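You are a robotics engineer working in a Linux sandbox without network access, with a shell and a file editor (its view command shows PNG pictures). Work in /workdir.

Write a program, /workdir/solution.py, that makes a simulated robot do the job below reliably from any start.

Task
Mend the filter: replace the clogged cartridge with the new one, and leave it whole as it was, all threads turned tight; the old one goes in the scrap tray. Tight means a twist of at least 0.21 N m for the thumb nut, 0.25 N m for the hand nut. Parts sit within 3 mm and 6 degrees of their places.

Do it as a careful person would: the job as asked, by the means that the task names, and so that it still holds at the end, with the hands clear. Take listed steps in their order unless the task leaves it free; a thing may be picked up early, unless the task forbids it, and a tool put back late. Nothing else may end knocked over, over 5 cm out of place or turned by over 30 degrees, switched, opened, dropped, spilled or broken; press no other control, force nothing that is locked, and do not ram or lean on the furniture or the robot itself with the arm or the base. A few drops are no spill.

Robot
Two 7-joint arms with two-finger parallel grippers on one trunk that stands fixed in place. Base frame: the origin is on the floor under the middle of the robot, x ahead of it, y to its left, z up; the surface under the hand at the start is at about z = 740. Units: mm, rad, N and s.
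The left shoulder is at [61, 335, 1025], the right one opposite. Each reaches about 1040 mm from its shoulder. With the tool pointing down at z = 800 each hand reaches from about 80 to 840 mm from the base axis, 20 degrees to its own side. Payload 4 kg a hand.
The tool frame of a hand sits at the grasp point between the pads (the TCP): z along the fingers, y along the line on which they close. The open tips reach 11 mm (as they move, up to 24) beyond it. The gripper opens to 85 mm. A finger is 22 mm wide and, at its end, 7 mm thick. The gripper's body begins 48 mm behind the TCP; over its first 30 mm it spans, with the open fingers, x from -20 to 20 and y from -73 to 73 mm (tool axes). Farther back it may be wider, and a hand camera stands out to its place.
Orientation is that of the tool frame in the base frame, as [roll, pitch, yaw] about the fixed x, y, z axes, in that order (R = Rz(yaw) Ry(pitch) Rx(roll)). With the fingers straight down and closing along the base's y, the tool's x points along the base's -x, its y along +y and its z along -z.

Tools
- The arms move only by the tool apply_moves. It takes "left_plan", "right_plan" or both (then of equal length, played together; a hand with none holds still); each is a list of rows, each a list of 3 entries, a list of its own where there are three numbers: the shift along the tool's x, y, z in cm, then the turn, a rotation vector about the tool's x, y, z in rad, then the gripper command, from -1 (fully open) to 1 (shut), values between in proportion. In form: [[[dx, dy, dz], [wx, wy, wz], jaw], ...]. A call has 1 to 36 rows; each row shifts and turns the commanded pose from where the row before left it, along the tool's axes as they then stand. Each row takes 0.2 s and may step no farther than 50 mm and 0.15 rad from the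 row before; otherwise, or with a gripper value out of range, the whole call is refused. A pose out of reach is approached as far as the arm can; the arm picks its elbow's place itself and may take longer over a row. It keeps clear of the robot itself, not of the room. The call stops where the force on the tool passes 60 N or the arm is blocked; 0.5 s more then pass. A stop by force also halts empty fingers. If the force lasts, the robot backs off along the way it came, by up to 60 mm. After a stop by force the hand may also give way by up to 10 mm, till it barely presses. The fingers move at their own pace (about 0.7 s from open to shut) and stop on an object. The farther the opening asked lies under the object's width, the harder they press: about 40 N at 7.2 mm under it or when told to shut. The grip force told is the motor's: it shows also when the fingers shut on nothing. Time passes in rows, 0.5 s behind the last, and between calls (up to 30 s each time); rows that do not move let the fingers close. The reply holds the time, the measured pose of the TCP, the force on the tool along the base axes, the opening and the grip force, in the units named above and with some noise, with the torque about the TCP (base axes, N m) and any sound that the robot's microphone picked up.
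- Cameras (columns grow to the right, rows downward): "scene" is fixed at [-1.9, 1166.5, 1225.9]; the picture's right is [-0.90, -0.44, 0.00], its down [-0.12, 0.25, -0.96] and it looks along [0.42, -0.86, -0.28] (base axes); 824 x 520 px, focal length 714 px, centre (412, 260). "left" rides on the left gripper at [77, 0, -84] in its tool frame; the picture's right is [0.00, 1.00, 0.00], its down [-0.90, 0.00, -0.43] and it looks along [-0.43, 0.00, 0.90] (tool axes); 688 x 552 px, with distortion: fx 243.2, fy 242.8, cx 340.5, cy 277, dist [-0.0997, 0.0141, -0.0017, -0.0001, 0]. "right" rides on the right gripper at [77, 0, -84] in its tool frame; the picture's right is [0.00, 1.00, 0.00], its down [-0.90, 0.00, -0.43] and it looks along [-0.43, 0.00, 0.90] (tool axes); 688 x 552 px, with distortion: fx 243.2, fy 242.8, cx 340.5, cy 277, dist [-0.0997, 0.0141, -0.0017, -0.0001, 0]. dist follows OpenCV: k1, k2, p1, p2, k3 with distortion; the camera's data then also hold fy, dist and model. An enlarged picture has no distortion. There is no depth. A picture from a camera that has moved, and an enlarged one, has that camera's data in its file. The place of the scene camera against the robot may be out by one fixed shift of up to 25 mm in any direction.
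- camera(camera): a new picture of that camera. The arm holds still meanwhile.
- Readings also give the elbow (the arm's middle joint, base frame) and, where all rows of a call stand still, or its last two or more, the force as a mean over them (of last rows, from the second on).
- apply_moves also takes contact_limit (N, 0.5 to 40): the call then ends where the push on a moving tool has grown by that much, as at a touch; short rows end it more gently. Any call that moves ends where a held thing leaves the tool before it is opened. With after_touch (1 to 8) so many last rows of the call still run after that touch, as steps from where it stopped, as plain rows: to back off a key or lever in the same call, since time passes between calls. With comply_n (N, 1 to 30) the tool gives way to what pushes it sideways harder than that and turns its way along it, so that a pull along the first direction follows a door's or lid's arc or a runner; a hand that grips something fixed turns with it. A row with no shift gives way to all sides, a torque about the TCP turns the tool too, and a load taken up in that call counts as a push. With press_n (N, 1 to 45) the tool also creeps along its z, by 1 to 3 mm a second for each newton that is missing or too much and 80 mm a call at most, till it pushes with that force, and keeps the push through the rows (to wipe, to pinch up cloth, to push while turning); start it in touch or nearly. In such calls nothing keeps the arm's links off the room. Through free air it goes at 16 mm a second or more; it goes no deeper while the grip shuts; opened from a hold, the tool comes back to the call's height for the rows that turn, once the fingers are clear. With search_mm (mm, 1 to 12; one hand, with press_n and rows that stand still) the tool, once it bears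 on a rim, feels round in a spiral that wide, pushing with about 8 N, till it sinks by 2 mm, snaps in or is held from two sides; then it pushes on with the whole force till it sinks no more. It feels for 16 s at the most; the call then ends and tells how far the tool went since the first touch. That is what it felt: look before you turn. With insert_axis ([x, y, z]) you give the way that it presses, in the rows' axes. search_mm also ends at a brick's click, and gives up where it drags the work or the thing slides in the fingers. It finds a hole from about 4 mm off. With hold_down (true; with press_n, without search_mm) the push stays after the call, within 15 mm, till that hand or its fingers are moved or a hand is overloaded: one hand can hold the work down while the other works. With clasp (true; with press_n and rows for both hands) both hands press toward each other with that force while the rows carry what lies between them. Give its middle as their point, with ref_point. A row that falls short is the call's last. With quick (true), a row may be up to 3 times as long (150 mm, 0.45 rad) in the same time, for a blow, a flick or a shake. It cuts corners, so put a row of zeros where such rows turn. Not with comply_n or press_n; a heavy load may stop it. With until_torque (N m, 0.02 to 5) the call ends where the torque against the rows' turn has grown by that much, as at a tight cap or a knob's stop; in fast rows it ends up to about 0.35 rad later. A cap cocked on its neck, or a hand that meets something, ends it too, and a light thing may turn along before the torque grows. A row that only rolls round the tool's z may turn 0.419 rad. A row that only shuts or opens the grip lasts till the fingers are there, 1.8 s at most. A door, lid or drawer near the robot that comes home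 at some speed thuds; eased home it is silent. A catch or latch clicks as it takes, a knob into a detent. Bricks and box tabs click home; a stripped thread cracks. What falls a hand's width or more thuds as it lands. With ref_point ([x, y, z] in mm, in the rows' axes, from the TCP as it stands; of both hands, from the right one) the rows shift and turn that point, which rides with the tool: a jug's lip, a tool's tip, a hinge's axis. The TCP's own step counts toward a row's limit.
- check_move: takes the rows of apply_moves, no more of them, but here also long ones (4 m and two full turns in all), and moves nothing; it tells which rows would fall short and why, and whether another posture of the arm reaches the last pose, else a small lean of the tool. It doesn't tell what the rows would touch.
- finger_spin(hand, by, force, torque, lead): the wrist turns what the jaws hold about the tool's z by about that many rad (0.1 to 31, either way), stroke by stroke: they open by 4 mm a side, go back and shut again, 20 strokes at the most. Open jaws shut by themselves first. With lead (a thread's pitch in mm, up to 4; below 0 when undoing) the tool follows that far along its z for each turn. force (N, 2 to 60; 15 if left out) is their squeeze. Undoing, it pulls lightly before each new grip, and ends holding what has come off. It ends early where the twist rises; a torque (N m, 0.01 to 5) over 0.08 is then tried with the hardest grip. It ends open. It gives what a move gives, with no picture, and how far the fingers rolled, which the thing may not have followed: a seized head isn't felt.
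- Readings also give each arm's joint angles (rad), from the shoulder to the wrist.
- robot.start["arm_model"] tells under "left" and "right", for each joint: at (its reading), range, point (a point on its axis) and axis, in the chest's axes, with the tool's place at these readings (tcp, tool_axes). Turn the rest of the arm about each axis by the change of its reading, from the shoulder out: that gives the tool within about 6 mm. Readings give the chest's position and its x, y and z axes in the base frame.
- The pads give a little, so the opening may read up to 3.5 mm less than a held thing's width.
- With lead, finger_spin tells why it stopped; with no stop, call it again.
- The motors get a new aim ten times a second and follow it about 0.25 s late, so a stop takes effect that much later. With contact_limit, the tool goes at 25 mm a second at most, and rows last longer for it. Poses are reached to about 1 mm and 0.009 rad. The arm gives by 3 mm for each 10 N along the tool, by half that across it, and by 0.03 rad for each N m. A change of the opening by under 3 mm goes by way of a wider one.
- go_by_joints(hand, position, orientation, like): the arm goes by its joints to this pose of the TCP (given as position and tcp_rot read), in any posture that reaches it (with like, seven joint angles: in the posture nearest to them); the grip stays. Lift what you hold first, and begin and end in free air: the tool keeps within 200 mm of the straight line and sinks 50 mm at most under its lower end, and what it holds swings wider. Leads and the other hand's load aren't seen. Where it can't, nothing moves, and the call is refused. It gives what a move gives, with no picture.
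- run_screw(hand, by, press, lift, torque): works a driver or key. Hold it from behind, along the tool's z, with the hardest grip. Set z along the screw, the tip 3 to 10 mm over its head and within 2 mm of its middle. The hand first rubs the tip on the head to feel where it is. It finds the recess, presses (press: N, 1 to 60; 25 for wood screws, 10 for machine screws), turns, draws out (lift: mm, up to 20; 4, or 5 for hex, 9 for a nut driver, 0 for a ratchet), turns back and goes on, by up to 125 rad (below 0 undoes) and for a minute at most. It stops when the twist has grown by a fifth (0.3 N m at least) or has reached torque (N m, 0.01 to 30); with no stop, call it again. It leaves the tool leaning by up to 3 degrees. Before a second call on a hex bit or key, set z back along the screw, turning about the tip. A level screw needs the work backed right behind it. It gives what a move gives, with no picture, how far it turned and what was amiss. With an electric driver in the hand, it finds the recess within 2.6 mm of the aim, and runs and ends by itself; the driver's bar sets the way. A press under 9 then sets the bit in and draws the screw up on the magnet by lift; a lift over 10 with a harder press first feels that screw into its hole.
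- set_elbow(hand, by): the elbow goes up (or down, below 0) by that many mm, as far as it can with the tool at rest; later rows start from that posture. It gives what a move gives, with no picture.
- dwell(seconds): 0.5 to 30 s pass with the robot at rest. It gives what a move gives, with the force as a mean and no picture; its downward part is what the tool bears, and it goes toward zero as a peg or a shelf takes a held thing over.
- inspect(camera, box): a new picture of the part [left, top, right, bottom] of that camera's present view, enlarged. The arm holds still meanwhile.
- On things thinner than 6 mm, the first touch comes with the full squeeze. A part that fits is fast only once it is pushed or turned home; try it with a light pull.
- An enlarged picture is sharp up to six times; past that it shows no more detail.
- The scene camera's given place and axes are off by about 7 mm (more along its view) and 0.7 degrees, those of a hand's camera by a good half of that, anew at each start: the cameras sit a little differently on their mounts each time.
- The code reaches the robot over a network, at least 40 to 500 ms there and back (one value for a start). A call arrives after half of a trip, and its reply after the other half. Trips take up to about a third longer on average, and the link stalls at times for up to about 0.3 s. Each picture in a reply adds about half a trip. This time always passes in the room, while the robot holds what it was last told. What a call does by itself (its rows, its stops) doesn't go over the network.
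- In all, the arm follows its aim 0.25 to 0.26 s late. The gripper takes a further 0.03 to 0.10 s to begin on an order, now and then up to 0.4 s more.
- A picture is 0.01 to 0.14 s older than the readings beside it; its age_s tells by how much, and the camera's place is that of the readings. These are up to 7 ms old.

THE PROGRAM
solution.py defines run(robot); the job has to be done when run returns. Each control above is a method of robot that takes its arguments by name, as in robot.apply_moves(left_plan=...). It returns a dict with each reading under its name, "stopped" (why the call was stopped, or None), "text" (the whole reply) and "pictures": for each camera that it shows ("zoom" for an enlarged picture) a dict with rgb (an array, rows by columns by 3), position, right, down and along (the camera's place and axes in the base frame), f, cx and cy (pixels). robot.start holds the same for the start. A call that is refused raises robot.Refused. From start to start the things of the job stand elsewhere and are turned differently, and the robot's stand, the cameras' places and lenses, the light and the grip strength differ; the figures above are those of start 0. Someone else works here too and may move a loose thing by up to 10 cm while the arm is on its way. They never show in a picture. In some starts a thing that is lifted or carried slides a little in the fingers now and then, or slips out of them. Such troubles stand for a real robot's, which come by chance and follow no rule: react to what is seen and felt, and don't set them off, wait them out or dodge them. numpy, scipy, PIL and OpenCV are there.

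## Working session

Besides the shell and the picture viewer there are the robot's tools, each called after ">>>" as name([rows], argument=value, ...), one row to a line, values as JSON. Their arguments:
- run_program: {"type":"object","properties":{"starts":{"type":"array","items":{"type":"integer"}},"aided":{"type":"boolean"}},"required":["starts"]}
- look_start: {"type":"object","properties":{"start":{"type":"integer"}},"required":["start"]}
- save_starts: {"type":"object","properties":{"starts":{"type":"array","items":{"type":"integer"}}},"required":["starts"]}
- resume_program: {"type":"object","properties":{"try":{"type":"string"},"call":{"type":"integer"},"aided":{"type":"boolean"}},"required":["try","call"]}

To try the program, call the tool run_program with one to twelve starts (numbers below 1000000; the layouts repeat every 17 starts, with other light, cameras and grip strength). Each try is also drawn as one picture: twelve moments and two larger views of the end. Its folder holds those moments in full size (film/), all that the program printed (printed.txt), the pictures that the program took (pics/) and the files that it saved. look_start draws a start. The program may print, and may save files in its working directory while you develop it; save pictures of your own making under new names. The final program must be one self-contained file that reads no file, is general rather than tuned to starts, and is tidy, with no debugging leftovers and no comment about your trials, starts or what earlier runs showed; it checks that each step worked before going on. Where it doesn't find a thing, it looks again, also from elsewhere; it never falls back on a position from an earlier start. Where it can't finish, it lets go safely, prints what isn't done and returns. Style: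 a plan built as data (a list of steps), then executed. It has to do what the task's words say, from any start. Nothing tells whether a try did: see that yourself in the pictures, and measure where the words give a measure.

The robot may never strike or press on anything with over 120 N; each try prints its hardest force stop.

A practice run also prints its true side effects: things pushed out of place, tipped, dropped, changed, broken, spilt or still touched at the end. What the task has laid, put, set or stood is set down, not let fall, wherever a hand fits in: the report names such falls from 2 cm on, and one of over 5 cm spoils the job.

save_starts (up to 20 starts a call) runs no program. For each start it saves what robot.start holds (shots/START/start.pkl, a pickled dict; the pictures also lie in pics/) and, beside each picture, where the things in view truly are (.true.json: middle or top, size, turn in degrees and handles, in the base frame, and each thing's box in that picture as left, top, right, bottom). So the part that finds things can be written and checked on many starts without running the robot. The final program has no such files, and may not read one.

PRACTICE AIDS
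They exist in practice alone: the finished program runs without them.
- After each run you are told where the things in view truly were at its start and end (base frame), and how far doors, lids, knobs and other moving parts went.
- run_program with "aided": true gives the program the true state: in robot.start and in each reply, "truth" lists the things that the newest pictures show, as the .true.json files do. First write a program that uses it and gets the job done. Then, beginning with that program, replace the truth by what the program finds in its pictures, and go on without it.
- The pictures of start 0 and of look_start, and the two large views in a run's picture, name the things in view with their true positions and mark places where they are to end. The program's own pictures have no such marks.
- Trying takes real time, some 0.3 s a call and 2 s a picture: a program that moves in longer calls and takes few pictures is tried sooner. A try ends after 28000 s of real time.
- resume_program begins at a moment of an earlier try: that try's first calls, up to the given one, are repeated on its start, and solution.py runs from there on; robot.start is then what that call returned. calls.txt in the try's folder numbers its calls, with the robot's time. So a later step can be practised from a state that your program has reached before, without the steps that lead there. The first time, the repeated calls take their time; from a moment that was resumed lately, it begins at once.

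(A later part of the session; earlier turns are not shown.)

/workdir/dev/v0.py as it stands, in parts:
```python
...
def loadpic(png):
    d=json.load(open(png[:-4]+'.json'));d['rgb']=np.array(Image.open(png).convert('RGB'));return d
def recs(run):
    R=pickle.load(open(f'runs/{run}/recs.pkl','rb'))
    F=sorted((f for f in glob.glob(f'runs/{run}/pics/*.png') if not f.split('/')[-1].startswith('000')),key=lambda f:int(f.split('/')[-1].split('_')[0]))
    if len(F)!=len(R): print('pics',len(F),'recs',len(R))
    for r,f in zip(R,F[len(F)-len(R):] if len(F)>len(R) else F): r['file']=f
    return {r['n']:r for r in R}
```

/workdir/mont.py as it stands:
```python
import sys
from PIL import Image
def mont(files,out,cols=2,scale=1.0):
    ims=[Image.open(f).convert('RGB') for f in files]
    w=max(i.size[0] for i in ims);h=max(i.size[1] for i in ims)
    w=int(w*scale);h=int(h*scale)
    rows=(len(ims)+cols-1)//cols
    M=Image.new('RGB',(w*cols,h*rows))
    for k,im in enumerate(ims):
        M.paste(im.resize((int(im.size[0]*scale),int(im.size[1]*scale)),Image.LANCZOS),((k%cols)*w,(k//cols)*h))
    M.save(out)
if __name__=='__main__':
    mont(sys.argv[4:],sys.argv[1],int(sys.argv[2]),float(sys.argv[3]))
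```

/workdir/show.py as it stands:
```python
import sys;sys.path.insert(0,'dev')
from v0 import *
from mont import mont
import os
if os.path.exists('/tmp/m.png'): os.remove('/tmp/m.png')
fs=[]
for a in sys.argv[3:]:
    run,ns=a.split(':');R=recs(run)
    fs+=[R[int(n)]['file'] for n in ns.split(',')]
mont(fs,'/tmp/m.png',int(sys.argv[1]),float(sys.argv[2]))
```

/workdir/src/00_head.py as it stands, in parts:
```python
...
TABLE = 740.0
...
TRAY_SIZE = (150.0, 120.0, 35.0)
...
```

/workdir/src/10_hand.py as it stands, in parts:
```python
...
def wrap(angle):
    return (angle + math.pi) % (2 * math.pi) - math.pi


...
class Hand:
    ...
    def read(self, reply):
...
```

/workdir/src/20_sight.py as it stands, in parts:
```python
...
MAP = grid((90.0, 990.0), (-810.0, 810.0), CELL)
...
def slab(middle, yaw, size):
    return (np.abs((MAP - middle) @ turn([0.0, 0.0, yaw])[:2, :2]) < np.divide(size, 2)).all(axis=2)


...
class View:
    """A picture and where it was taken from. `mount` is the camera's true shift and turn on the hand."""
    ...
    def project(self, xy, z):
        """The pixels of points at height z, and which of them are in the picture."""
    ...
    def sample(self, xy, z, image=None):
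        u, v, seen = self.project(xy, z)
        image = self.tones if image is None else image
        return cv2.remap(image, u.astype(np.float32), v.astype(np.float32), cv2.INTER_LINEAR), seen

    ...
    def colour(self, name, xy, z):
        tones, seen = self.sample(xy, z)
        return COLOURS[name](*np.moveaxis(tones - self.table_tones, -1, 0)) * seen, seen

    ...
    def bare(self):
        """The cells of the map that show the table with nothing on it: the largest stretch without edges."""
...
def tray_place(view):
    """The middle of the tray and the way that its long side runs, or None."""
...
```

```bash
cd /workdir && cat dev/load.py dev/pf.py dev/harness.py && cat /tmp/a.py && ls runs | awk -F_ '{print $1}' | uniq -c
```

```text
import sys,glob;sys.path.insert(0,'dev')
from v0 import *
for f in sorted(glob.glob('src/*.py')): exec(compile(open(f).read(),f,'exec'))
NOTE=lambda *a:None
exec(open('dev/load.py').read())
import time
PARTS={p.name:p for p in (HAND_NUT,WASHER,COVER,THUMB_NUT,BAR,OLD,NEW)}
def mk(r,run):
    v=View(loadpic(r['file']),r['rot'],r['mount'],rows=None if 'zoom' in r['file'] else 290)
    if 'zoom' in r['file']: v.table_tones=View(loadpic(f'runs/{run}/pics/000_left.png')).table_tones
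    return v
def draw(views,part,m,a,size=260):
    out=[]
    for v in views:
        im=v.picture['rgb'].copy(); e,_=silhouettes(v,part,m[None],a[None])
        for p in e[0]: cv2.circle(im,(int(round(p.real)),int(round(p.imag))),2,(255,0,255),-1)
        out.append(cv2.resize(im,(size,size*4//5),interpolation=cv2.INTER_AREA))
    return np.hstack(out)
def tracks(run):
    """yields (part, truth, wide views, zoom triples, relief)"""
    R=recs(run)
    for name,n0,n1,t,res,rel,n2 in pickle.load(open(f'runs/{run}/tracks.pkl','rb')):
        ns=[n for n in R if n0<n<=n2]
        wide=[n for n in ns if 'zoom' not in R[n]['file']]; zs=[n for n in ns if 'zoom' in R[n]['file']]
        yield dict(run=run,part=PARTS[name],t=t,wide=wide,zooms=[zs[i:i+3] for i in range(0,len(zs),3)],rel=rel,R=R,res=res)
def aim_of(vs):
    """the point that three zooms are centred on"""
    A=np.zeros((3,3));b=np.zeros(3)
    for v in vs:
        p=v.picture;h,w=p['rgb'].shape[:2]
        d=v.axes@np.array([(w/2-p['cx'])/p['f'],(h/2-p['cy'])/p.get('fy',p['f']),1]);d/=np.linalg.norm(d);P=np.eye(3)-np.outer(d,d);A+=P;b+=P@v.place
    return np.linalg.solve(A,b)


import pickle, time, traceback
np.set_printoptions(suppress=True, linewidth=200, precision=2)
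_LOG = open("log.txt", "w")
_FINE = open("fine.txt", "w")
_S = dict(t=0.0, n=0, truth={}, job=None, recs=[])
def NOTE(*a): print(f"[{_S['t']:.0f}/{_S['n']}]", *[x[:75] if isinstance(x, str) and x.startswith("stopped in") else x for x in a], file=_LOG, flush=True)
class _Spy:
    def __init__(s, robot):
        s.r = robot; s.start = robot.start; s.Refused = robot.Refused; s.see(robot.start)
    def see(s, r):
        job = _S["job"]; h = job and job.hand
        for t in r.get("truth", []) or []:
            n = t["name"]
            if "centre" not in t: continue
            c = np.array(t["centre"]); old = _S["truth"].get(n)
            if h and h.load and h.load.name == n:
                rel = (c - h.pos); rel[:2] = rel[:2] @ turn([0, 0, h.heading])[:2, :2]
                NOTE("   T held", n, rel.round(1), "tilt", t["tilt"], "foot", round(t["foot_top_z"][0] - h.pos[2] + h.load.grip, 1))
            elif old is None or np.abs(c - old[0]).max() > 1.5 or abs(t["tilt"] - old[1]) > 1 or (n == "filter head" and abs(t["yaw"] - old[2]) > 1):
                NOTE("   T", n, t["centre"], "yaw", t["yaw"], "tilt", t["tilt"])
            _S["truth"][n] = (c, t["tilt"], t["yaw"])
    def __getattr__(s, name):
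        def call(**k):
            r = getattr(s.r, name)(**k); _S["n"] += 1; _S["t"] = r.get("clock", _S["t"])
            if r.get("stopped") and "contact_limit" not in k and "until_torque" not in k: NOTE("   stopped:", r["stopped"])
            if "left_elbow" in r and r["left_elbow"][2] < _S.get("elbow", 1250) - 10: _S["elbow"] = r["left_elbow"][2]; NOTE("   low elbow", r["left_elbow"])
            txt = r.get("text", ""); h = _S["job"] and _S["job"].hand
            if h and h.load and "left_position" in r:
                print(f"[{_S['t']:.1f}/{_S['n']}]", h.load.name, r["left_position"], "foot", round(r["left_position"][2] - h.load.grip - 740), r["left_gripper_width"], r["left_grip_force"], r["left_wrist_force"], (r["stopped"] or "")[:60], file=_FINE, flush=True)
            for w in ("sound", "thud", "crack", "click"):
                if w in txt: NOTE("   heard:", txt[txt.index(w):txt.index(w) + 40].replace("\n", " | ")); break
            if r.get("pictures"):
                s.see(r); h = _S["job"].hand
                _S["recs"].append(dict(n=_S["n"], rot=h.rot.copy(), pos=h.pos.copy(), mount=_S["job"].mount.copy(), load=h.load and h.load.name, truth=r.get("truth")))
            return r
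        return call
_init = Job.__init__
def _init2(s, robot):
    _init(s, robot); _S["job"] = s
Job.__init__ = _init2
_locate = locate
def locate(view, part, xy, z, yaw=0.0, reach=12.0):
    f = _locate(view, part, xy, z, yaw, reach); t = _S["truth"].get(part.name)
    _S["recs"][-1].update(part=part.name, xy=np.array(xy), z=z, yaw=yaw, reach=reach)
    NOTE("   see", part.name, "NONE" if not f else f"{f.xy.round(1)} moved {(f.xy - xy).round(1)} err {t and (f.xy - t[0][:2]).round(1)} swell {f.swell:.2f} share {f.share:.2f}")
    return f
def _truth(part):
    t = _S["truth"].get(part.name); return t and (t[0] + [0, 0, 54.5 * (part is COVER) * (t[1] < 10)], t[1])
_track = Job.track_down
def _track2(s, part, near):
    n0 = _S["n"]
    try: r = _track(s, part, near)
    except Trouble:
        t = _truth(part); NOTE("MISSED", part.name, t); n1 = _S["n"]
        if t[0][2] > 700:
            for d in TRIANGLE:
                s.hover(t[0][:2] + d, max(HIGH, t[0][2] + 200)); s.look_closely(t[0][:2], t[0][2], part.radius + part.height / 2 + 20)
        _S["tracks"].append((part.name, n0, n1, t, None, s.relief(), _S["n"])); raise
    t = _truth(part); NOTE("TRACKED", part.name, r[0], "up", r[2], "err", r[0] - t[0], "tilt", t[1], "from axis", round(np.linalg.norm(t[0][:2] - s.axis)))
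    _S["tracks"].append((part.name, n0, _S["n"], t, r, s.relief(), _S["n"]))
    return r
Job.track_down = _track2
_S["tracks"] = []
_run = run
def run(robot):
    try: _run(_Spy(robot))
    except Exception:
        NOTE(traceback.format_exc()); print(traceback.format_exc()[-400:])
    finally:
        NOTE("END"); pickle.dump(_S["recs"], open("recs.pkl", "wb")); pickle.dump(_S["tracks"], open("tracks.pkl", "wb"))
exec(open('dev/pf.py').read())
run=sys.argv[1];R=recs(run);T=np.array(eval(sys.argv[2]))
first=[View(loadpic(f'runs/{run}/pics/000_{s}.png')) for s in('left','right')]
views=first+[mk(R[n],run) for n in [n for n in sorted(R) if 'zoom' not in R[n]['file']][:4]]
bare=functools.reduce(np.logical_or,[v.bare for v in views])
rows=[]
for v in views:
    sc=loose_places(v,NEW,bare)[0]; c=peak(sc)
    print(MAP[c],sc[c],'true',sc[disc(T,12)].max(),colour_scores(v,NEW,MAP,TABLE+70)[0][disc(T,12)].max(), v.place)
    im=v.sample(MAP,TABLE+70,v.picture['rgb'])[0]*v.project(MAP,TABLE+70)[2][...,None]
    rows.append(np.hstack([im,np.dstack([np.clip(sc*255,0,255),v.bare*80,bare*80]).astype(np.uint8)])[:220])
Image.fromarray(np.vstack(rows)).save('/tmp/m.png')
      1 002
      1 003
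      4 004
      1 005
      1 006
      1 007
      1 008
     10 009
      2 010
      1 011
      1 012
     10 013
      3 014
      2 015
     12 016
     12 017
      1 018
      6 019
     12 020
     12 021
```

```bash
cd /workdir && cat dev/load.py dev/v0.py | head -60; ls runs/021_start59 | head -20; grep -h survey runs/021_start*/log.txt | grep -v STEP | cut -c1-260; python3 - <<'E'
import pickle
R=pickle.load(open('/workdir/runs/021_start59/recs.pkl','rb'))
for r in R[:6]:
    print(r['n'],r['pos'],[ (t['name'],t.get('centre'),t.get('yaw')) for t in r['truth']])
E
```

```text
import sys,glob;sys.path.insert(0,'dev')
from v0 import *
for f in sorted(glob.glob('src/*.py')): exec(compile(open(f).read(),f,'exec'))
NOTE=lambda *a:None
import pickle,cv2,json,glob,numpy as np
from PIL import Image
np.set_printoptions(suppress=True,linewidth=200,precision=2)
def proj(pic,P):
    d=np.asarray(P,float)-pic['position'];z=d@pic['along']
    x,y=d@pic['right']/z,d@pic['down']/z
    r2=x*x+y*y
    if 'dist' in pic:
        k1,k2,p1,p2,k3=pic['dist'];k=1+k1*r2+k2*r2*r2+k3*r2**3
        x,y=x*k+2*p1*x*y+p2*(r2+2*x*x),y*k+p1*(r2+2*y*y)+2*p2*x*y
    return np.where(z>0,pic['cx']+pic['f']*x,-1),pic['cy']+pic.get('fy',pic['f'])*y
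def truths(s):
    T={}
    for c in ['scene','left','right']:
        for t in json.load(open(f'shots/{s}/pics/000_{c}.true.json'))['things']: T[t['name']]=t
    return T
def start(s): return pickle.load(open(f'shots/{s}/start.pkl','rb'))
def loadpic(png):
    d=json.load(open(png[:-4]+'.json'));d['rgb']=np.array(Image.open(png).convert('RGB'));return d
def recs(run):
    R=pickle.load(open(f'runs/{run}/recs.pkl','rb'))
    F=sorted((f for f in glob.glob(f'runs/{run}/pics/*.png') if not f.split('/')[-1].startswith('000')),key=lambda f:int(f.split('/')[-1].split('_')[0]))
    if len(F)!=len(R): print('pics',len(F),'recs',len(R))
    for r,f in zip(R,F[len(F)-len(R):] if len(F)>len(R) else F): r['file']=f
    return {r['n']:r for r in R}
calls.txt
film
film.png
fine.txt
log.txt
pics
printed.txt
recs.pkl
solution.py
tracks.pkl
[67/40] survey [355.08 171.63] 126.0 (array([ 401.69, -143.66]), 1.3854484375667064) dict_values([array([231.9 , 364.58])]) [('filter cover', array([462., 354.])), ('clamp bar', array([348., 534.])), ('hand nut', array([510.,  42.])), ('thumb nut', array([468.
[68/40] survey [586.38 100.51] 66.0 (array([ 531.03, -228.89]), 2.1785983305280756) dict_values([array([538.93, 294.43])]) [('filter cover', array([612., 459.])), ('clamp bar', array([504., 642.])), ('hand nut', array([477., -57.])), ('thumb nut', array([465.,
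[68/40] survey [405.21 129.8 ] 126.0 (array([ 374.12, -138.78]), 1.8370483701338471) dict_values([array([298.35, 338.2 ])]) [('filter cover', array([504., 330.])), ('clamp bar', array([363., 489.])), ('hand nut', array([486., 513.])), ('thumb nut', array([432.
[1076/524] survey [488.2  239.07] 90.0 (array([389.04, -54.45]), 1.3961241182704525) dict_values([array([429.81, 431.8 ])]) [('filter cover', array([411., 612.])), ('clamp bar', array([336., 804.])), ('hand nut', array([555.,  48.])), ('thumb nut', array([327.
[71/40] survey [521.82 125.4 ] 48.00000000000001 (array([492. , 757.5]), 3.141592653589793) dict_values([array([476.44, 338.11])]) [('filter cover', array([411., -69.])), ('clamp bar', array([531., 471.])), ('hand nut', array([399., 258.])), ('thumb nut', arra
[64/40] survey [424.69 110.52] 138.0 (array([ 436.56, -184.18]), 1.6233793855764536) dict_values([array([390.98, 361.8 ])]) [('filter cover', array([495., 510.])), ('clamp bar', array([360., 675.])), ('hand nut', array([501., 291.])), ('thumb nut', array([333.
[61/40] survey [438.72  90.75] 66.0 (array([ 519.69, -167.64]), 1.7359449880374334) dict_values([array([365.5 , 283.63])]) [('filter cover', array([483., 420.])), ('clamp bar', array([357., 591.])), ('hand nut', array([345., -96.])), ('thumb nut', array([558.,
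[75/40] survey [395.8   90.53] 108.0 (array([ 449.77, -253.85]), 1.304544266811189) dict_values([array([438.12, 312.28])]) [('filter cover', array([363., 477.])), ('clamp bar', array([525., 609.])), ('hand nut', array([546., 228.])), ('thumb nut', array([546.,
[67/41] survey [383.21  58.98] 119.99999999999999 (array([ 360.15, -215.55]), 1.2490457207486465) dict_values([array([378.24, 304.41])]) [('filter cover', array([492., 444.])), ('clamp bar', array([360., 612.])), ('hand nut', array([516., 189.])), ('thumb nut'
[81/40] survey [498.55  29.25] 114.00000000000001 (array([ 503.55, -209.85]), 1.2490457207486465) dict_values([array([464.32, 271.88])]) [('filter cover', array([606., 384.])), ('clamp bar', array([459., 537.])), ('hand nut', array([603., 210.])), ('thumb nut'
[75/40] survey [326.87  65.3 ] 108.0 (array([ 379.96, -187.12]), 1.6814535496306175) dict_values([array([478.71, 147.57])]) [('filter cover', array([369., 291.])), ('clamp bar', array([360., 504.])), ('hand nut', array([474., 558.])), ('thumb nut', array([399.
[61/40] survey [411.56  28.41] 119.99999999999999 (array([ 603. , -223.5]), 1.5707963267948966) dict_values([array([468.79, 200.99])]) [('filter cover', array([411., 372.])), ('clamp bar', array([489., 570.])), ('hand nut', array([366., 213.])), ('thumb nut', 
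6 [ 411.7  520.  1093.6] [('filter head', [522.0, 125.0, 827.0], -131.0), ('new cartridge', [476.0, 337.0, 778.0], 99.0), ('carbon cartridge', [498.0, 98.0, 804.0], -131.0), ('clamp bar', [522.0, 125.0, 841.0], -131.0), ('filter cover', [522.0, 125.0, 829.0], -131.0), ('sealing washer', [522.0, 125.0, 898.0], -131.0), ('thumb nut', [522.0, 125.0, 854.0], -131.0), ('hand nut', [522.0, 125.0, 913.0], -131.0), ('clogged cartridge', [546.0, 152.0, 804.0], -131.0), ('scrap', None, -117.0)]
9 [ 442.5  326.7 1094.3] [('filter head', [522.0, 125.0, 827.0], -131.0), ('new cartridge', [476.0, 337.0, 778.0], 99.0), ('carbon cartridge', [498.0, 98.0, 804.0], -131.0), ('clamp bar', [522.0, 125.0, 841.0], -131.0), ('filter cover', [522.0, 125.0, 829.0], -131.0), ('sealing washer', [522.0, 125.0, 898.0], -131.0), ('thumb nut', [522.0, 125.0, 854.0], -131.0), ('hand nut', [522.0, 125.0, 913.0], -131.0), ('clogged cartridge', [546.0, 152.0, 804.0], -131.0), ('scrap', None, -117.0), ('filter leaflet', [783.0, 247.0, 873.0], -85.0)]
12 [ 463.9  -59.2 1094.6] [('filter head', [522.0, 125.0, 827.0], -131.0), ('new cartridge', [476.0, 337.0, 778.0], 99.0), ('carbon cartridge', [498.0, 98.0, 804.0], -131.0), ('clamp bar', [522.0, 125.0, 841.0], -131.0), ('filter cover', [522.0, 125.0, 829.0], -131.0), ('sealing washer', [522.0, 125.0, 898.0], -131.0), ('thumb nut', [522.0, 125.0, 854.0], -131.0), ('hand nut', [522.0, 125.0, 913.0], -131.0), ('clogged cartridge', [546.0, 152.0, 804.0], -131.0), ('scrap', None, -117.0), ('scrap tray', [578.0, -160.0, 757.0], -117.0)]
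15 [ 447.7  157.1 1094.4] [('filter head', [522.0, 125.0, 827.0], -131.0), ('new cartridge', [476.0, 337.0, 778.0], 99.0), ('carbon cartridge', [498.0, 98.0, 804.0], -131.0), ('clamp bar', [522.0, 125.0, 841.0], -131.0), ('filter cover', [522.0, 125.0, 829.0], -131.0), ('sealing washer', [522.0, 125.0, 898.0], -131.0), ('thumb nut', [522.0, 125.0, 854.0], -131.0), ('hand nut', [522.0, 125.0, 913.0], -131.0), ('clogged cartridge', [546.0, 152.0, 804.0], -131.0), ('scrap', None, -117.0), ('filter leaflet', [783.0, 247.0, 873.0], -85.0)]
17 [ 448.8  157.3 1043.9] [('filter head', [522.0, 125.0, 827.0], -131.0), ('new cartridge', [476.0, 337.0, 778.0], 99.0), ('carbon cartridge', [498.0, 98.0, 804.0], -131.0), ('clamp bar', [522.0, 125.0, 841.0], -131.0), ('filter cover', [522.0, 125.0, 829.0], -131.0), ('sealing washer', [522.0, 125.0, 898.0], -131.0), ('thumb nut', [522.0, 125.0, 854.0], -131.0), ('hand nut', [522.0, 125.0, 913.0], -131.0), ('clogged cartridge', [546.0, 152.0, 804.0], -131.0), ('scrap', None, -117.0), ('filter leaflet', [783.0, 247.0, 873.0], -85.0)]
18 [ 448.8  157.3 1043.9] [('filter head', [522.0, 125.0, 827.0], -131.0), ('new cartridge', [476.0, 337.0, 778.0], 99.0), ('carbon cartridge', [498.0, 98.0, 804.0], -131.0), ('clamp bar', [522.0, 125.0, 841.0], -131.0), ('filter cover', [522.0, 125.0, 829.0], -131.0), ('sealing washer', [522.0, 125.0, 898.0], -131.0), ('thumb nut', [522.0, 125.0, 854.0], -131.0), ('hand nut', [522.0, 125.0, 913.0], -131.0), ('clogged cartridge', [546.0, 152.0, 804.0], -131.0), ('scrap', None, -117.0), ('filter leaflet', [783.0, 247.0, 873.0], -85.0)]
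```

```bash
cd /workdir && cat > dev/s_make.py <<'E'
exec(open('dev/pf.py').read())
import os
B=[]
for d in sorted(glob.glob('runs/01[3679]_*')+glob.glob('runs/02*')):
    run=d[5:]
    try:
        R=recs(run)
        ns=[n for n in sorted(R) if 'zoom' not in R[n]['file']][:5]
        if ns[3]>20: continue
        pics=[(loadpic(f'runs/{run}/pics/000_{s}.png'),None) for s in('left','right')]+[(loadpic(R[n]['file']),R[n]['rot']) for n in ns]
        T={}
        for n in sorted(R):
            for t in R[n]['truth'] or []:
                if t.get('centre') and t['name'] not in T: T[t['name']]=(np.array(t['centre']),t['yaw'])
        B.append(dict(run=run,pics=pics,T=T))
        print(run,ns,{k:T[k][0][:2] for k in('filter head','new cartridge','scrap tray') if k in T})
    except Exception as e: print(run,e)
pickle.dump(B,open('/tmp/sbench.pkl','wb'))
E
python3 dev/s_make.py
```

```text
013_start0 [6, 9, 12, 15, 17] {'filter head': array([454., 168.]), 'new cartridge': array([441., 406.]), 'scrap tray': array([ 508., -101.])}
013_start1 [6, 9, 12, 15, 17] {'filter head': array([411., 195.]), 'new cartridge': array([466., 420.]), 'scrap tray': array([431., -91.])}
013_start11 [6, 9, 12, 15, 17] {'filter head': array([396.,  90.]), 'new cartridge': array([438., 312.]), 'scrap tray': array([ 448., -260.])}
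013_start14 [6, 9, 12, 15, 17] {'filter head': array([327.,  65.]), 'new cartridge': array([479., 147.]), 'scrap tray': array([ 378., -186.])}
013_start15 [6, 9, 12, 15, 17] {'filter head': array([411.,  28.]), 'new cartridge': array([469., 201.]), 'scrap tray': array([ 606., -224.])}
013_start2 [6, 9, 12, 15, 17] {'filter head': array([609.,  56.]), 'new cartridge': array([426., 284.]), 'scrap tray': array([ 533., -257.])}
013_start3 [6, 9, 12, 15, 17] {'filter head': array([392., 188.]), 'new cartridge': array([290.,  35.]), 'scrap tray': array([ 327., -161.])}
013_start5 [6, 9, 12, 15, 17] {'filter head': array([587., 100.]), 'new cartridge': array([538., 294.]), 'scrap tray': array([ 538., -248.])}
013_start7 [6, 9, 12, 15, 17] {'filter head': array([489., 239.]), 'new cartridge': array([275., 337.]), 'scrap tray': array([385., -52.])}
013_start9 [6, 9, 12, 15, 17] {'filter head': array([424., 110.]), 'new cartridge': array([390., 361.]), 'scrap tray': array([ 438., -191.])}
016_start17 [6, 9, 12, 15, 17] {'filter head': array([454., 168.]), 'new cartridge': array([441., 406.]), 'scrap tray': array([ 508., -101.])}
016_start18 [6, 9, 12, 15, 17] {'filter head': array([411., 195.]), 'new cartridge': array([466., 420.]), 'scrap tray': array([431., -91.])}
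016_start2 [6, 9, 12, 15, 17] {'filter head': array([609.,  56.]), 'new cartridge': array([426., 284.]), 'scrap tray': array([ 533., -257.])}
016_start20 [6, 9, 12, 15, 17] {'filter head': array([392., 188.]), 'new cartridge': array([290.,  35.]), 'scrap tray': array([ 327., -161.])}
016_start22 [6, 9, 12, 15, 17] {'filter head': array([587., 100.]), 'new cartridge': array([538., 294.]), 'scrap tray': array([ 538., -248.])}
016_start23 [6, 9, 12, 15, 17] {'filter head': array([406., 129.]), 'new cartridge': array([298., 337.]), 'scrap tray': array([ 374., -139.])}
016_start25 [6, 9, 12, 15, 17] {'filter head': array([522., 125.]), 'new cartridge': array([476., 337.]), 'scrap tray': array([ 578., -160.])}
016_start27 [6, 9, 12, 15, 17] {'filter head': array([440.,  91.]), 'new cartridge': array([366., 284.]), 'scrap tray': array([ 518., -169.])}
016_start30 [6, 9, 12, 15, 17] {'filter head': array([498.,  30.]), 'new cartridge': array([464., 273.]), 'scrap tray': array([ 511., -230.])}
016_start33 [6, 9, 12, 15, 17] {'filter head': array([424., 146.]), 'new cartridge': array([382., 417.]), 'scrap tray': array([ 358., -100.])}
016_start4 [6, 9, 12, 15, 17] {'filter head': array([355., 171.]), 'new cartridge': array([232., 365.]), 'scrap tray': array([ 395., -134.])}
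016_start7 [6, 9, 12, 15, 17] {'filter head': array([489., 239.]), 'new cartridge': array([275., 337.]), 'scrap tray': array([385., -52.])}
017_start18 [6, 9, 12, 15, 17] {'filter head': array([411., 195.]), 'new cartridge': array([466., 420.]), 'scrap tray': array([431., -91.])}
017_start2 [6, 9, 12, 15, 17] {'filter head': array([609.,  56.]), 'new cartridge': array([426., 284.]), 'scrap tray': array([ 533., -257.])}
017_start20 [6, 9, 12, 15, 17] {'filter head': array([392., 188.]), 'new cartridge': array([290.,  35.]), 'scrap tray': array([ 327., -161.])}
017_start23 [6, 9, 12, 15, 17] {'filter head': array([406., 129.]), 'new cartridge': array([298., 337.]), 'scrap tray': array([ 374., -139.])}
017_start27 [6, 9, 12, 15, 17] {'filter head': array([440.,  91.]), 'new cartridge': array([366., 284.]), 'scrap tray': array([ 518., -169.])}
017_start30 [6, 9, 12, 15, 17] {'filter head': array([498.,  30.]), 'new cartridge': array([464., 273.]), 'scrap tray': array([ 511., -230.])}
017_start33 [6, 9, 12, 15, 17] {'filter head': array([424., 146.]), 'new cartridge': array([382., 417.]), 'scrap tray': array([ 358., -100.])}
017_start4 [6, 9, 12, 15, 17] {'filter head': array([355., 171.]), 'new cartridge': array([232., 365.]), 'scrap tray': array([ 395., -134.])}
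017_start40 [6, 9, 12, 15, 17] {'filter head': array([406., 129.]), 'new cartridge': array([298., 337.]), 'scrap tray': array([ 374., -139.])}
017_start41 [6, 9, 12, 15, 17] {'filter head': array([489., 239.]), 'new cartridge': array([275., 337.]), 'scrap tray': array([385., -52.])}
017_start42 [6, 9, 12, 15, 17] {'filter head': array([522., 125.]), 'new cartridge': array([476., 337.]), 'scrap tray': array([ 578., -160.])}
017_start43 [6, 9, 12, 15, 17] {'filter head': array([424., 110.]), 'new cartridge': array([390., 361.]), 'scrap tray': array([ 438., -191.])}
019_start0 [6, 9, 12, 15, 17] {'filter head': array([454., 168.]), 'new cartridge': array([441., 406.]), 'scrap tray': array([ 508., -101.])}
019_start1 [6, 9, 12, 15, 17] {'filter head': array([411., 195.]), 'new cartridge': array([466., 420.]), 'scrap tray': array([431., -91.])}
019_start11 [6, 9, 12, 15, 17] {'filter head': array([396.,  90.]), 'new cartridge': array([438., 312.]), 'scrap tray': array([ 448., -260.])}
019_start3 [6, 9, 12, 15, 17] {'filter head': array([392., 188.]), 'new cartridge': array([290.,  35.]), 'scrap tray': array([ 327., -161.])}
019_start5 [6, 9, 12, 15, 17] {'filter head': array([587., 100.]), 'new cartridge': array([538., 294.]), 'scrap tray': array([ 538., -248.])}
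019_start9 [6, 9, 12, 15, 17] {'filter head': array([424., 110.]), 'new cartridge': array([390., 361.]), 'scrap tray': array([ 438., -191.])}
020_start44 [6, 9, 12, 15, 17] {'filter head': array([440.,  91.]), 'new cartridge': array([366., 283.]), 'scrap tray': array([ 517., -169.])}
020_start45 [6, 9, 12, 15, 17] {'filter head': array([396.,  90.]), 'new cartridge': array([438., 312.]), 'scrap tray': array([ 448., -260.])}
020_start46 [6, 9, 12, 15, 18] {'filter head': array([382.,  59.]), 'new cartridge': array([377., 304.]), 'scrap tray': array([ 353., -244.])}
020_start47 [6, 9, 12, 15, 17] {'filter head': array([498.,  30.]), 'new cartridge': array([464., 273.]), 'scrap tray': array([ 511., -230.])}
020_start48 [6, 9, 12, 15, 17] {'filter head': array([327.,  65.]), 'new cartridge': array([479., 147.]), 'scrap tray': array([ 378., -186.])}
020_start49 [6, 9, 12, 15, 17] {'filter head': array([411.,  28.]), 'new cartridge': array([469., 201.]), 'scrap tray': array([ 606., -224.])}
020_start50 [6, 9, 12, 15, 17] {'filter head': array([424., 146.]), 'new cartridge': array([382., 417.]), 'scrap tray': array([ 358., -100.])}
020_start51 [6, 9, 12, 15, 17] {'filter head': array([454., 168.]), 'new cartridge': array([441., 406.]), 'scrap tray': array([ 508., -101.])}
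020_start52 [6, 9, 12, 15, 17] {'filter head': array([411., 195.]), 'new cartridge': array([466., 420.]), 'scrap tray': array([431., -91.])}
020_start53 [6, 9, 12, 15, 17] {'filter head': array([609.,  55.]), 'new cartridge': array([426., 284.]), 'scrap tray': array([ 533., -257.])}
020_start54 [6, 9, 12, 15, 17] {'filter head': array([392., 188.]), 'new cartridge': array([290.,  35.]), 'scrap tray': array([ 327., -161.])}
020_start55 [6, 9, 12, 15, 17] {'filter head': array([355., 171.]), 'new cartridge': array([232., 365.]), 'scrap tray': array([ 395., -134.])}
021_start55 [6, 9, 12, 15, 17] {'filter head': array([355., 171.]), 'new cartridge': array([232., 365.]), 'scrap tray': array([ 395., -134.])}
021_start56 [6, 9, 12, 15, 17] {'filter head': array([587., 100.]), 'new cartridge': array([538., 294.]), 'scrap tray': array([ 538., -248.])}
021_start57 [6, 9, 12, 15, 17] {'filter head': array([406., 129.]), 'new cartridge': array([298., 338.]), 'scrap tray': array([ 374., -139.])}
021_start58 [6, 9, 12, 15, 17] {'filter head': array([489., 239.]), 'new cartridge': array([275., 337.]), 'scrap tray': array([385., -52.])}
021_start59 [6, 9, 12, 15, 17] {'filter head': array([522., 125.]), 'new cartridge': array([476., 337.]), 'scrap tray': array([ 578., -160.])}
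021_start60 [6, 9, 12, 15, 17] {'filter head': array([424., 110.]), 'new cartridge': array([390., 361.]), 'scrap tray': array([ 438., -191.])}
021_start61 [6, 9, 12, 15, 17] {'filter head': array([440.,  91.]), 'new cartridge': array([366., 283.]), 'scrap tray': array([ 517., -169.])}
021_start62 [6, 9, 12, 15, 17] {'filter head': array([396.,  90.]), 'new cartridge': array([438., 312.]), 'scrap tray': array([ 449., -260.])}
021_start63 [6, 9, 12, 15, 18] {'filter head': array([382.,  59.]), 'new cartridge': array([377., 304.]), 'scrap tray': array([ 353., -244.])}
021_start64 [6, 9, 12, 15, 17] {'filter head': array([498.,  30.]), 'new cartridge': array([464., 272.]), 'scrap tray': array([ 510., -230.])}
021_start65 [6, 9, 12, 15, 17] {'filter head': array([327.,  65.]), 'new cartridge': array([479., 147.]), 'scrap tray': array([ 378., -186.])}
021_start66 [6, 9, 12, 15, 17] {'filter head': array([411.,  28.]), 'new cartridge': array([469., 201.]), 'scrap tray': array([ 606., -224.])}
```

```bash
cd /workdir && cat > dev/s_tray.py <<'E'
exec(open('dev/pf.py').read())
B=pickle.load(open('/tmp/sbench.pkl','rb'))
for b in B:
    views=[View(p,rows=None if r is None else 290) for p,r in b['pics']]
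    t,yaw=b['T']['scrap tray']
    out=[]
    for v in views:
        r=tray_place(v)
        out.append('      -      ' if not r else f"{np.linalg.norm(r[0]-t[:2]):4.0f}/{np.degrees(wrap(2*(r[1]-np.radians(yaw)))/2):4.0f}/{np.linalg.norm(v.place[:2]-t[:2]):3.0f}")
    print(b['run'].ljust(12),*out)
E
python3 dev/s_tray.py; python3 show.py 4 0.6 021_start59:6,9,12,15
```

```text
013_start0         -          7/  -0/218       -             -          7/  -0/ 64    9/  -1/273    8/  -1/270
013_start1         -          2/   0/144       -             -          0/   1/ 49    9/   1/285   10/  -2/285
013_start11        -          5/  -0/135       -             -          4/  -0/118       -             -      
013_start14    16/  -1/363    5/  -1/ 82       -             -          6/  -1/ 52       -             -      
013_start15    21/   0/471    9/  -2/260       -             -          5/  -0/201       -             -      
013_start2    356/  14/495    6/  -0/203       -             -          4/  -0/117   11/  -0/317   12/  -0/325
013_start3         -          5/  -0/178       -             -          3/   0/118    8/   0/346       -      
013_start5    405/ -35/538    1/   0/203       -         24/  -1/549    5/   0/125  275/ -35/353   13/  -0/352
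013_start7         -          3/  -0/ 95       -             -          4/  -0/114    6/  -0/305    7/  -1/305
013_start9         -          2/   0/ 11       -             -         10/   1/ 77    8/  -0/313       -      
016_start17        -          2/  -0/ 52       -             -          3/  -0/ 67    9/  -1/281   10/  -1/281
016_start18        -          4/  -2/168       -             -          1/  -2/ 49    8/  -0/285   10/  -2/287
016_start2    356/  14/495    6/  -0/203       -             -          3/  -0/115   11/  -0/317   12/  -0/325
016_start20        -          4/  -0/142       -             -          8/  -0/129   12/   0/354   14/  -0/356
016_start22        -        268/ -35/208       -         19/  -0/549    2/  -0/123   12/  -0/349   14/  -0/353
016_start23        -          2/   0/129       -             -             -          2/   0/263    2/   0/263
016_start25    12/   0/485    9/   0/216       -         19/   0/486    6/   0/ 75   15/   0/289       -      
016_start27        -          3/   1/158       -             -          6/  -0/ 85       -             -      
016_start30    21/  -0/461    2/   0/ 88       -         11/  -0/460    7/  -0/ 39    1/  -0/260    8/  -0/259
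016_start33    16/  -0/488    7/  -0/ 88       -          9/  -0/450    5/  -0/ 62    3/  -0/254    3/  -0/257
016_start4         -          4/  -0/133       -             -          9/  -1/ 85   19/  -1/319       -      
016_start7         -          3/  -0/ 95       -             -          4/  -0/114    6/  -0/305    7/  -0/306
017_start18        -          4/  -2/168       -             -          1/  -2/ 49    9/  -2/285    9/   0/287
017_start2    356/  14/495    6/  -0/203       -             -          3/  -0/117   11/  -0/316   12/  -0/325
017_start20        -          4/  -0/142       -             -          8/  -0/129   12/   0/354   13/   0/356
017_start23        -          2/   0/129       -             -             -          2/   0/263    2/   0/263
017_start27        -          3/   1/158       -             -          6/  -0/ 85       -             -      
017_start30    21/  -0/461    2/   0/ 88       -         11/  -0/461    7/  -0/ 39    1/  -0/260    8/  -0/260
017_start33    16/  -0/488    7/  -0/ 88       -          8/  -0/449    5/  -0/ 62    3/  -0/254    3/  -0/257
017_start4         -          4/  -0/133       -         31/  -0/521    9/  -0/ 85   19/  -1/319       -      
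017_start40    24/  -0/414    6/  -0/ 35       -         18/  -0/475    3/  -0/ 47   11/  -0/276   12/   0/272
017_start41        -          1/  -1/122       -             -          8/  -1/117   18/  -1/307   19/  -1/309
017_start42   931/ -63/490    4/  -1/216       -             -          5/   0/ 69    4/   0/287       -      
017_start43        -          5/   0/100       -             -             -         10/   0/289   10/  -3/296
019_start0         -          7/  -0/218       -             -          7/  -0/ 64    9/  -1/273    9/  -1/274
019_start1         -          2/   0/144       -             -          1/   1/ 49    9/   1/285   11/   0/289
019_start11        -          5/  -0/135       -             -          4/  -1/117       -             -      
019_start3         -          5/  -0/178       -             -          4/   1/118    8/   0/346       -      
019_start5    405/ -35/538    1/   0/203       -         23/  -0/548    5/   0/125  272/ -35/352   13/  -0/356
019_start9         -          2/   0/ 11       -             -          9/   1/ 78    8/  -0/314       -      
020_start44        -          4/   0/166       -             -          4/   0/ 79       -             -      
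020_start45        -          6/  -1/127       -             -          4/  -0/142       -             -      
020_start46    17/   1/487       -             -             -             -          7/  -0/300   13/   0/174
020_start47        -          3/   0/172       -             -          3/  -0/ 37    7/  -0/252   12/  -0/260
020_start48    12/  -1/371    7/  -0/ 57       -         26/  -1/452    5/  -0/ 48       -             -      
020_start49     7/  -0/464    7/   0/264       -             -          4/  -0/194       -             -      
020_start50    11/  -0/368    4/  -0/ 97       -         11/  -0/456    2/  -0/ 59    6/  -0/259    6/  -0/264
020_start51        -          8/  -0/219       -             -         12/  -0/ 60    9/  -1/270    6/  -1/265
020_start52        -          4/   1/142       -             -             -          7/  -2/281    8/   0/284
020_start53        -          2/  -0/121       -             -          9/  -0/114    9/  -0/309    8/  -0/319
020_start54        -          4/   0/172       -             -          4/  -0/127   10/  -1/353   11/   0/352
020_start55        -          7/  -1/136       -             -         12/  -1/ 77       -             -      
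021_start55        -          7/  -1/136       -             -         12/  -1/ 77       -             -      
021_start56        -          5/  -0/122       -         20/  -0/533    6/  -0/115   14/  -0/334   15/  -0/349
021_start57        -          2/   1/ 30       -             -          0/   0/ 42    5/   1/268    6/   0/261
021_start58        -          5/  -0/ 99       -             -          5/  -0/111    9/   0/306    9/   0/308
021_start59    17/   0/468    6/   0/219       -        922/ -63/490    0/   0/ 76   13/   0/293       -      
021_start60        -          5/   0/ 88       -             -          7/   0/ 56   15/  -3/293   17/  -3/305
021_start61        -          3/   0/161       -             -          3/   0/ 86       -             -      
021_start62    19/  -1/570    4/  -0/138       -             -          6/  -0/116       -             -      
021_start63    23/   0/511       -             -         29/  -0/492       -         18/  -0/294   20/  -0/320
021_start64    16/   0/399    6/  -0/183       -         21/  -0/456    4/  -0/ 37   13/  -0/256   16/  -0/262
021_start65    16/  -1/403    3/  -0/ 39       -             -          2/  -1/ 48       -             -      
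021_start66    17/  -2/452    3/  -0/262       -             -          3/  -2/195       -             -      
```

View /tmp/m.png

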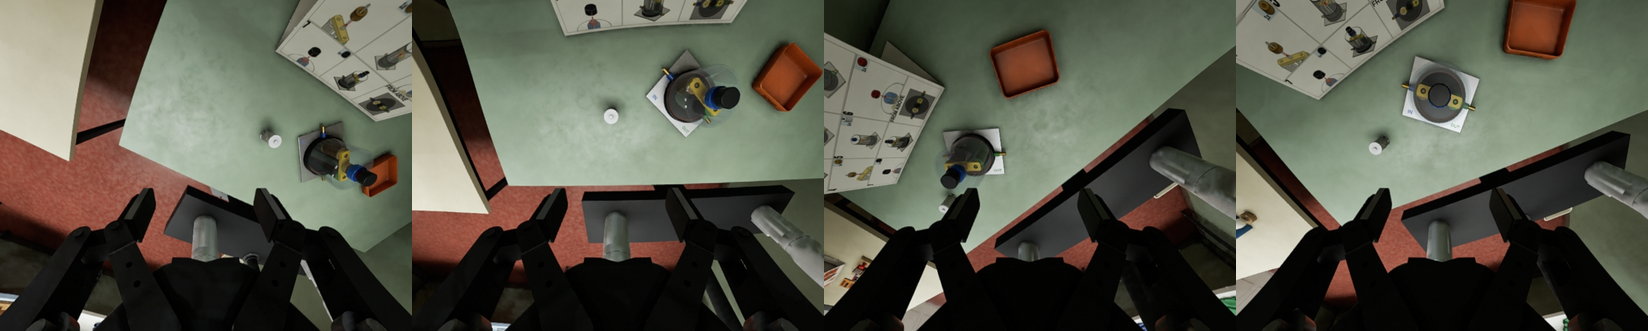

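```bash
cd /workdir && cat > /tmp/t.py <<'E'
exec(open('dev/pf.py').read())
B={b['run']:b for b in pickle.load(open('/tmp/sbench.pkl','rb'))}
rows=[]
for run,i in (('016_start23',4),('017_start43',4),('020_start46',4),('020_start52',4),('021_start63',4),('013_start5',5),('013_start2',0)):
    b=B[run];p,r=b['pics'][i];v=View(p,rows=None if r is None else 290)
    im=v.sample(MAP,TABLE+35,p['rgb'])[0]*v.project(MAP,TABLE+35)[2][...,None]
    l=v.colour('orange',MAP,TABLE+35)[0]
    rows.append(np.vstack([im[:280,100:400],np.dstack([l*255,v.bare*80,l*0]).astype(np.uint8)[:280,100:400]]))
Image.fromarray(np.hstack(rows)).save('/tmp/m.png')
E
python3 /tmp/t.py
```

```text
(no output)
```

View /tmp/m.png

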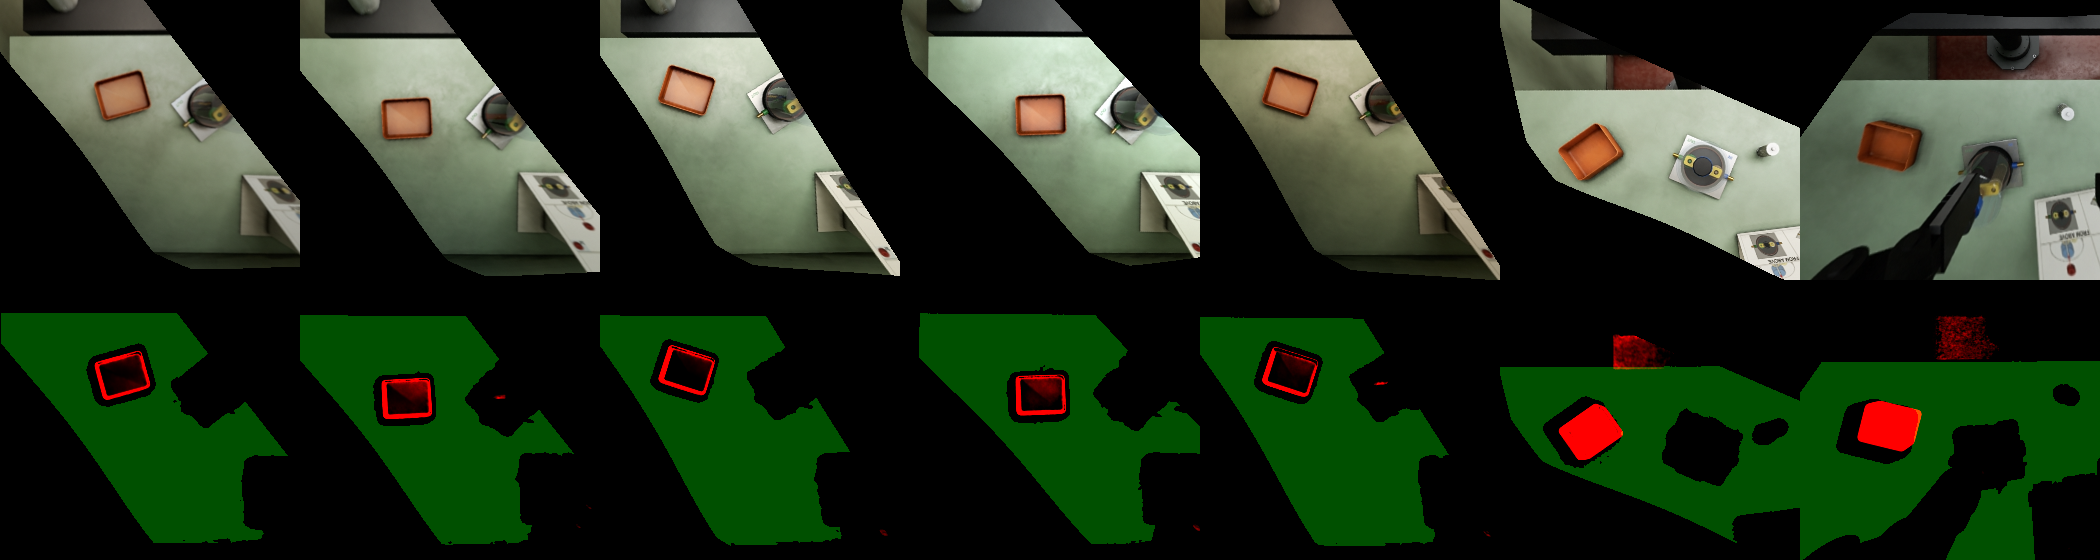

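```bash
cd /workdir && cp -r src /tmp/src_before_ctx7 && cat > /tmp/t.py <<'E'
exec(open('dev/pf.py').read())
B=pickle.load(open('/tmp/sbench.pkl','rb'))
good=[];bad=[]
for b in B:
    t,yaw=b['T']['scrap tray']
    for i,(p,r) in enumerate(b['pics']):
        view=View(p,rows=None if r is None else 290)
        likeness, seen = view.colour("orange", MAP, TABLE + TRAY_SIZE[2])
        mask = cv2.morphologyEx((likeness > 0.3).astype(np.uint8), cv2.MORPH_CLOSE, np.ones((5, 5), np.uint8))
        count, labels = cv2.connectedComponents(mask)
        for label in range(1, count):
            cells = MAP[labels == label].astype(np.float32)
            middle, sides, angle = cv2.minAreaRect(cells)
            if np.abs(np.sort(sides)[::-1] - TRAY_SIZE[:2]).max() < 22:
                distance = np.linalg.norm(MAP - middle, axis=2)
                ring=(distance > 110) & (distance < 130)
                a=math.radians(angle + 90 * (sides[0] < sides[1]))
                row=(view.bare[ring].mean(), view.seen[ring].mean(), seen[slab(middle,a,np.add(TRAY_SIZE[:2],12))].mean(), np.linalg.norm(middle-t[:2]), np.linalg.norm(view.place[:2]-middle), i)
                (good if row[3]<40 else bad).append(row)
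good=np.array(good);bad=np.array(bad)
print(len(good));print(good[np.argsort(good[:,0])][:25]);print(bad)
g=good[good[:,5]==4];print(len(g),len(B),g[:,0].min(),g[:,3].max())
E
python3 /tmp/t.py
```

```text
264
[[  0.21   0.69   0.94  17.06 674.98   2.  ]
 [  0.23   0.71   0.94  23.28 667.77   2.  ]
 [  0.23   0.61   0.9   12.22 683.04   2.  ]
 [  0.3    0.7    0.95  16.41 675.9    2.  ]
 [  0.41   0.68   0.88  25.69 426.72   3.  ]
 [  0.52   0.79   0.95  11.01 449.2    3.  ]
 [  0.52   0.79   0.95  11.35 449.42   3.  ]
 [  0.52   1.     1.    11.72 478.56   0.  ]
 [  0.53   1.     1.    11.46 444.87   3.  ]
 [  0.54   1.     1.    11.72 473.22   0.  ]
 [  0.54   0.6    0.7    5.96 265.86   6.  ]
 [  0.54   0.6    0.67   3.81 313.01   6.  ]
 [  0.54   0.61   0.7    8.13 263.28   6.  ]
 [  0.54   0.62   0.72  19.72 300.08   6.  ]
 [  0.55   0.62   0.73   9.62 286.11   6.  ]
 [  0.55   0.64   0.77   8.09 312.9    5.  ]
 [  0.55   0.64   0.78   8.22 311.84   5.  ]
 [  0.56   0.65   0.79  10.49 270.84   6.  ]
 [  0.56   0.65   0.81  16.62 289.05   6.  ]
 [  0.56   0.65   0.79   9.09 266.69   6.  ]
 [  0.56   0.63   0.75   7.15 297.35   5.  ]
 [  0.56   1.     1.    15.51 472.94   0.  ]
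 [  0.56   1.     1.    15.51 472.94   0.  ]
 [  0.57   0.62   0.69  26.7  519.37   3.  ]
 [  0.57   0.82   0.88  19.43 553.81   0.  ]]
[[   0.65    1.      1.   1017.49  468.61    3.  ]
 [   0.3     1.      1.    355.88  234.04    0.  ]
 [   0.32    0.72    0.96  405.18  244.3     0.  ]
 [   0.38    0.67    0.85  274.92  345.3     5.  ]
 [   0.3     1.      1.    355.88  234.04    0.  ]
 [   0.3     0.95    1.    268.05  136.59    1.  ]
 [   0.37    0.68    0.84  285.63  351.5     5.  ]
 [   0.3     1.      1.    355.88  234.04    0.  ]
 [   0.68    1.      1.    931.26  468.81    0.  ]
 [   0.65    1.      1.   1017.57  469.32    3.  ]
 [   0.32    0.72    0.96  405.18  244.3     0.  ]
 [   0.38    0.69    0.89  271.75  348.47    5.  ]
 [   0.65    1.      1.    921.52  432.26    3.  ]]
64 64 0.7633313361294188 12.280089500710595
```

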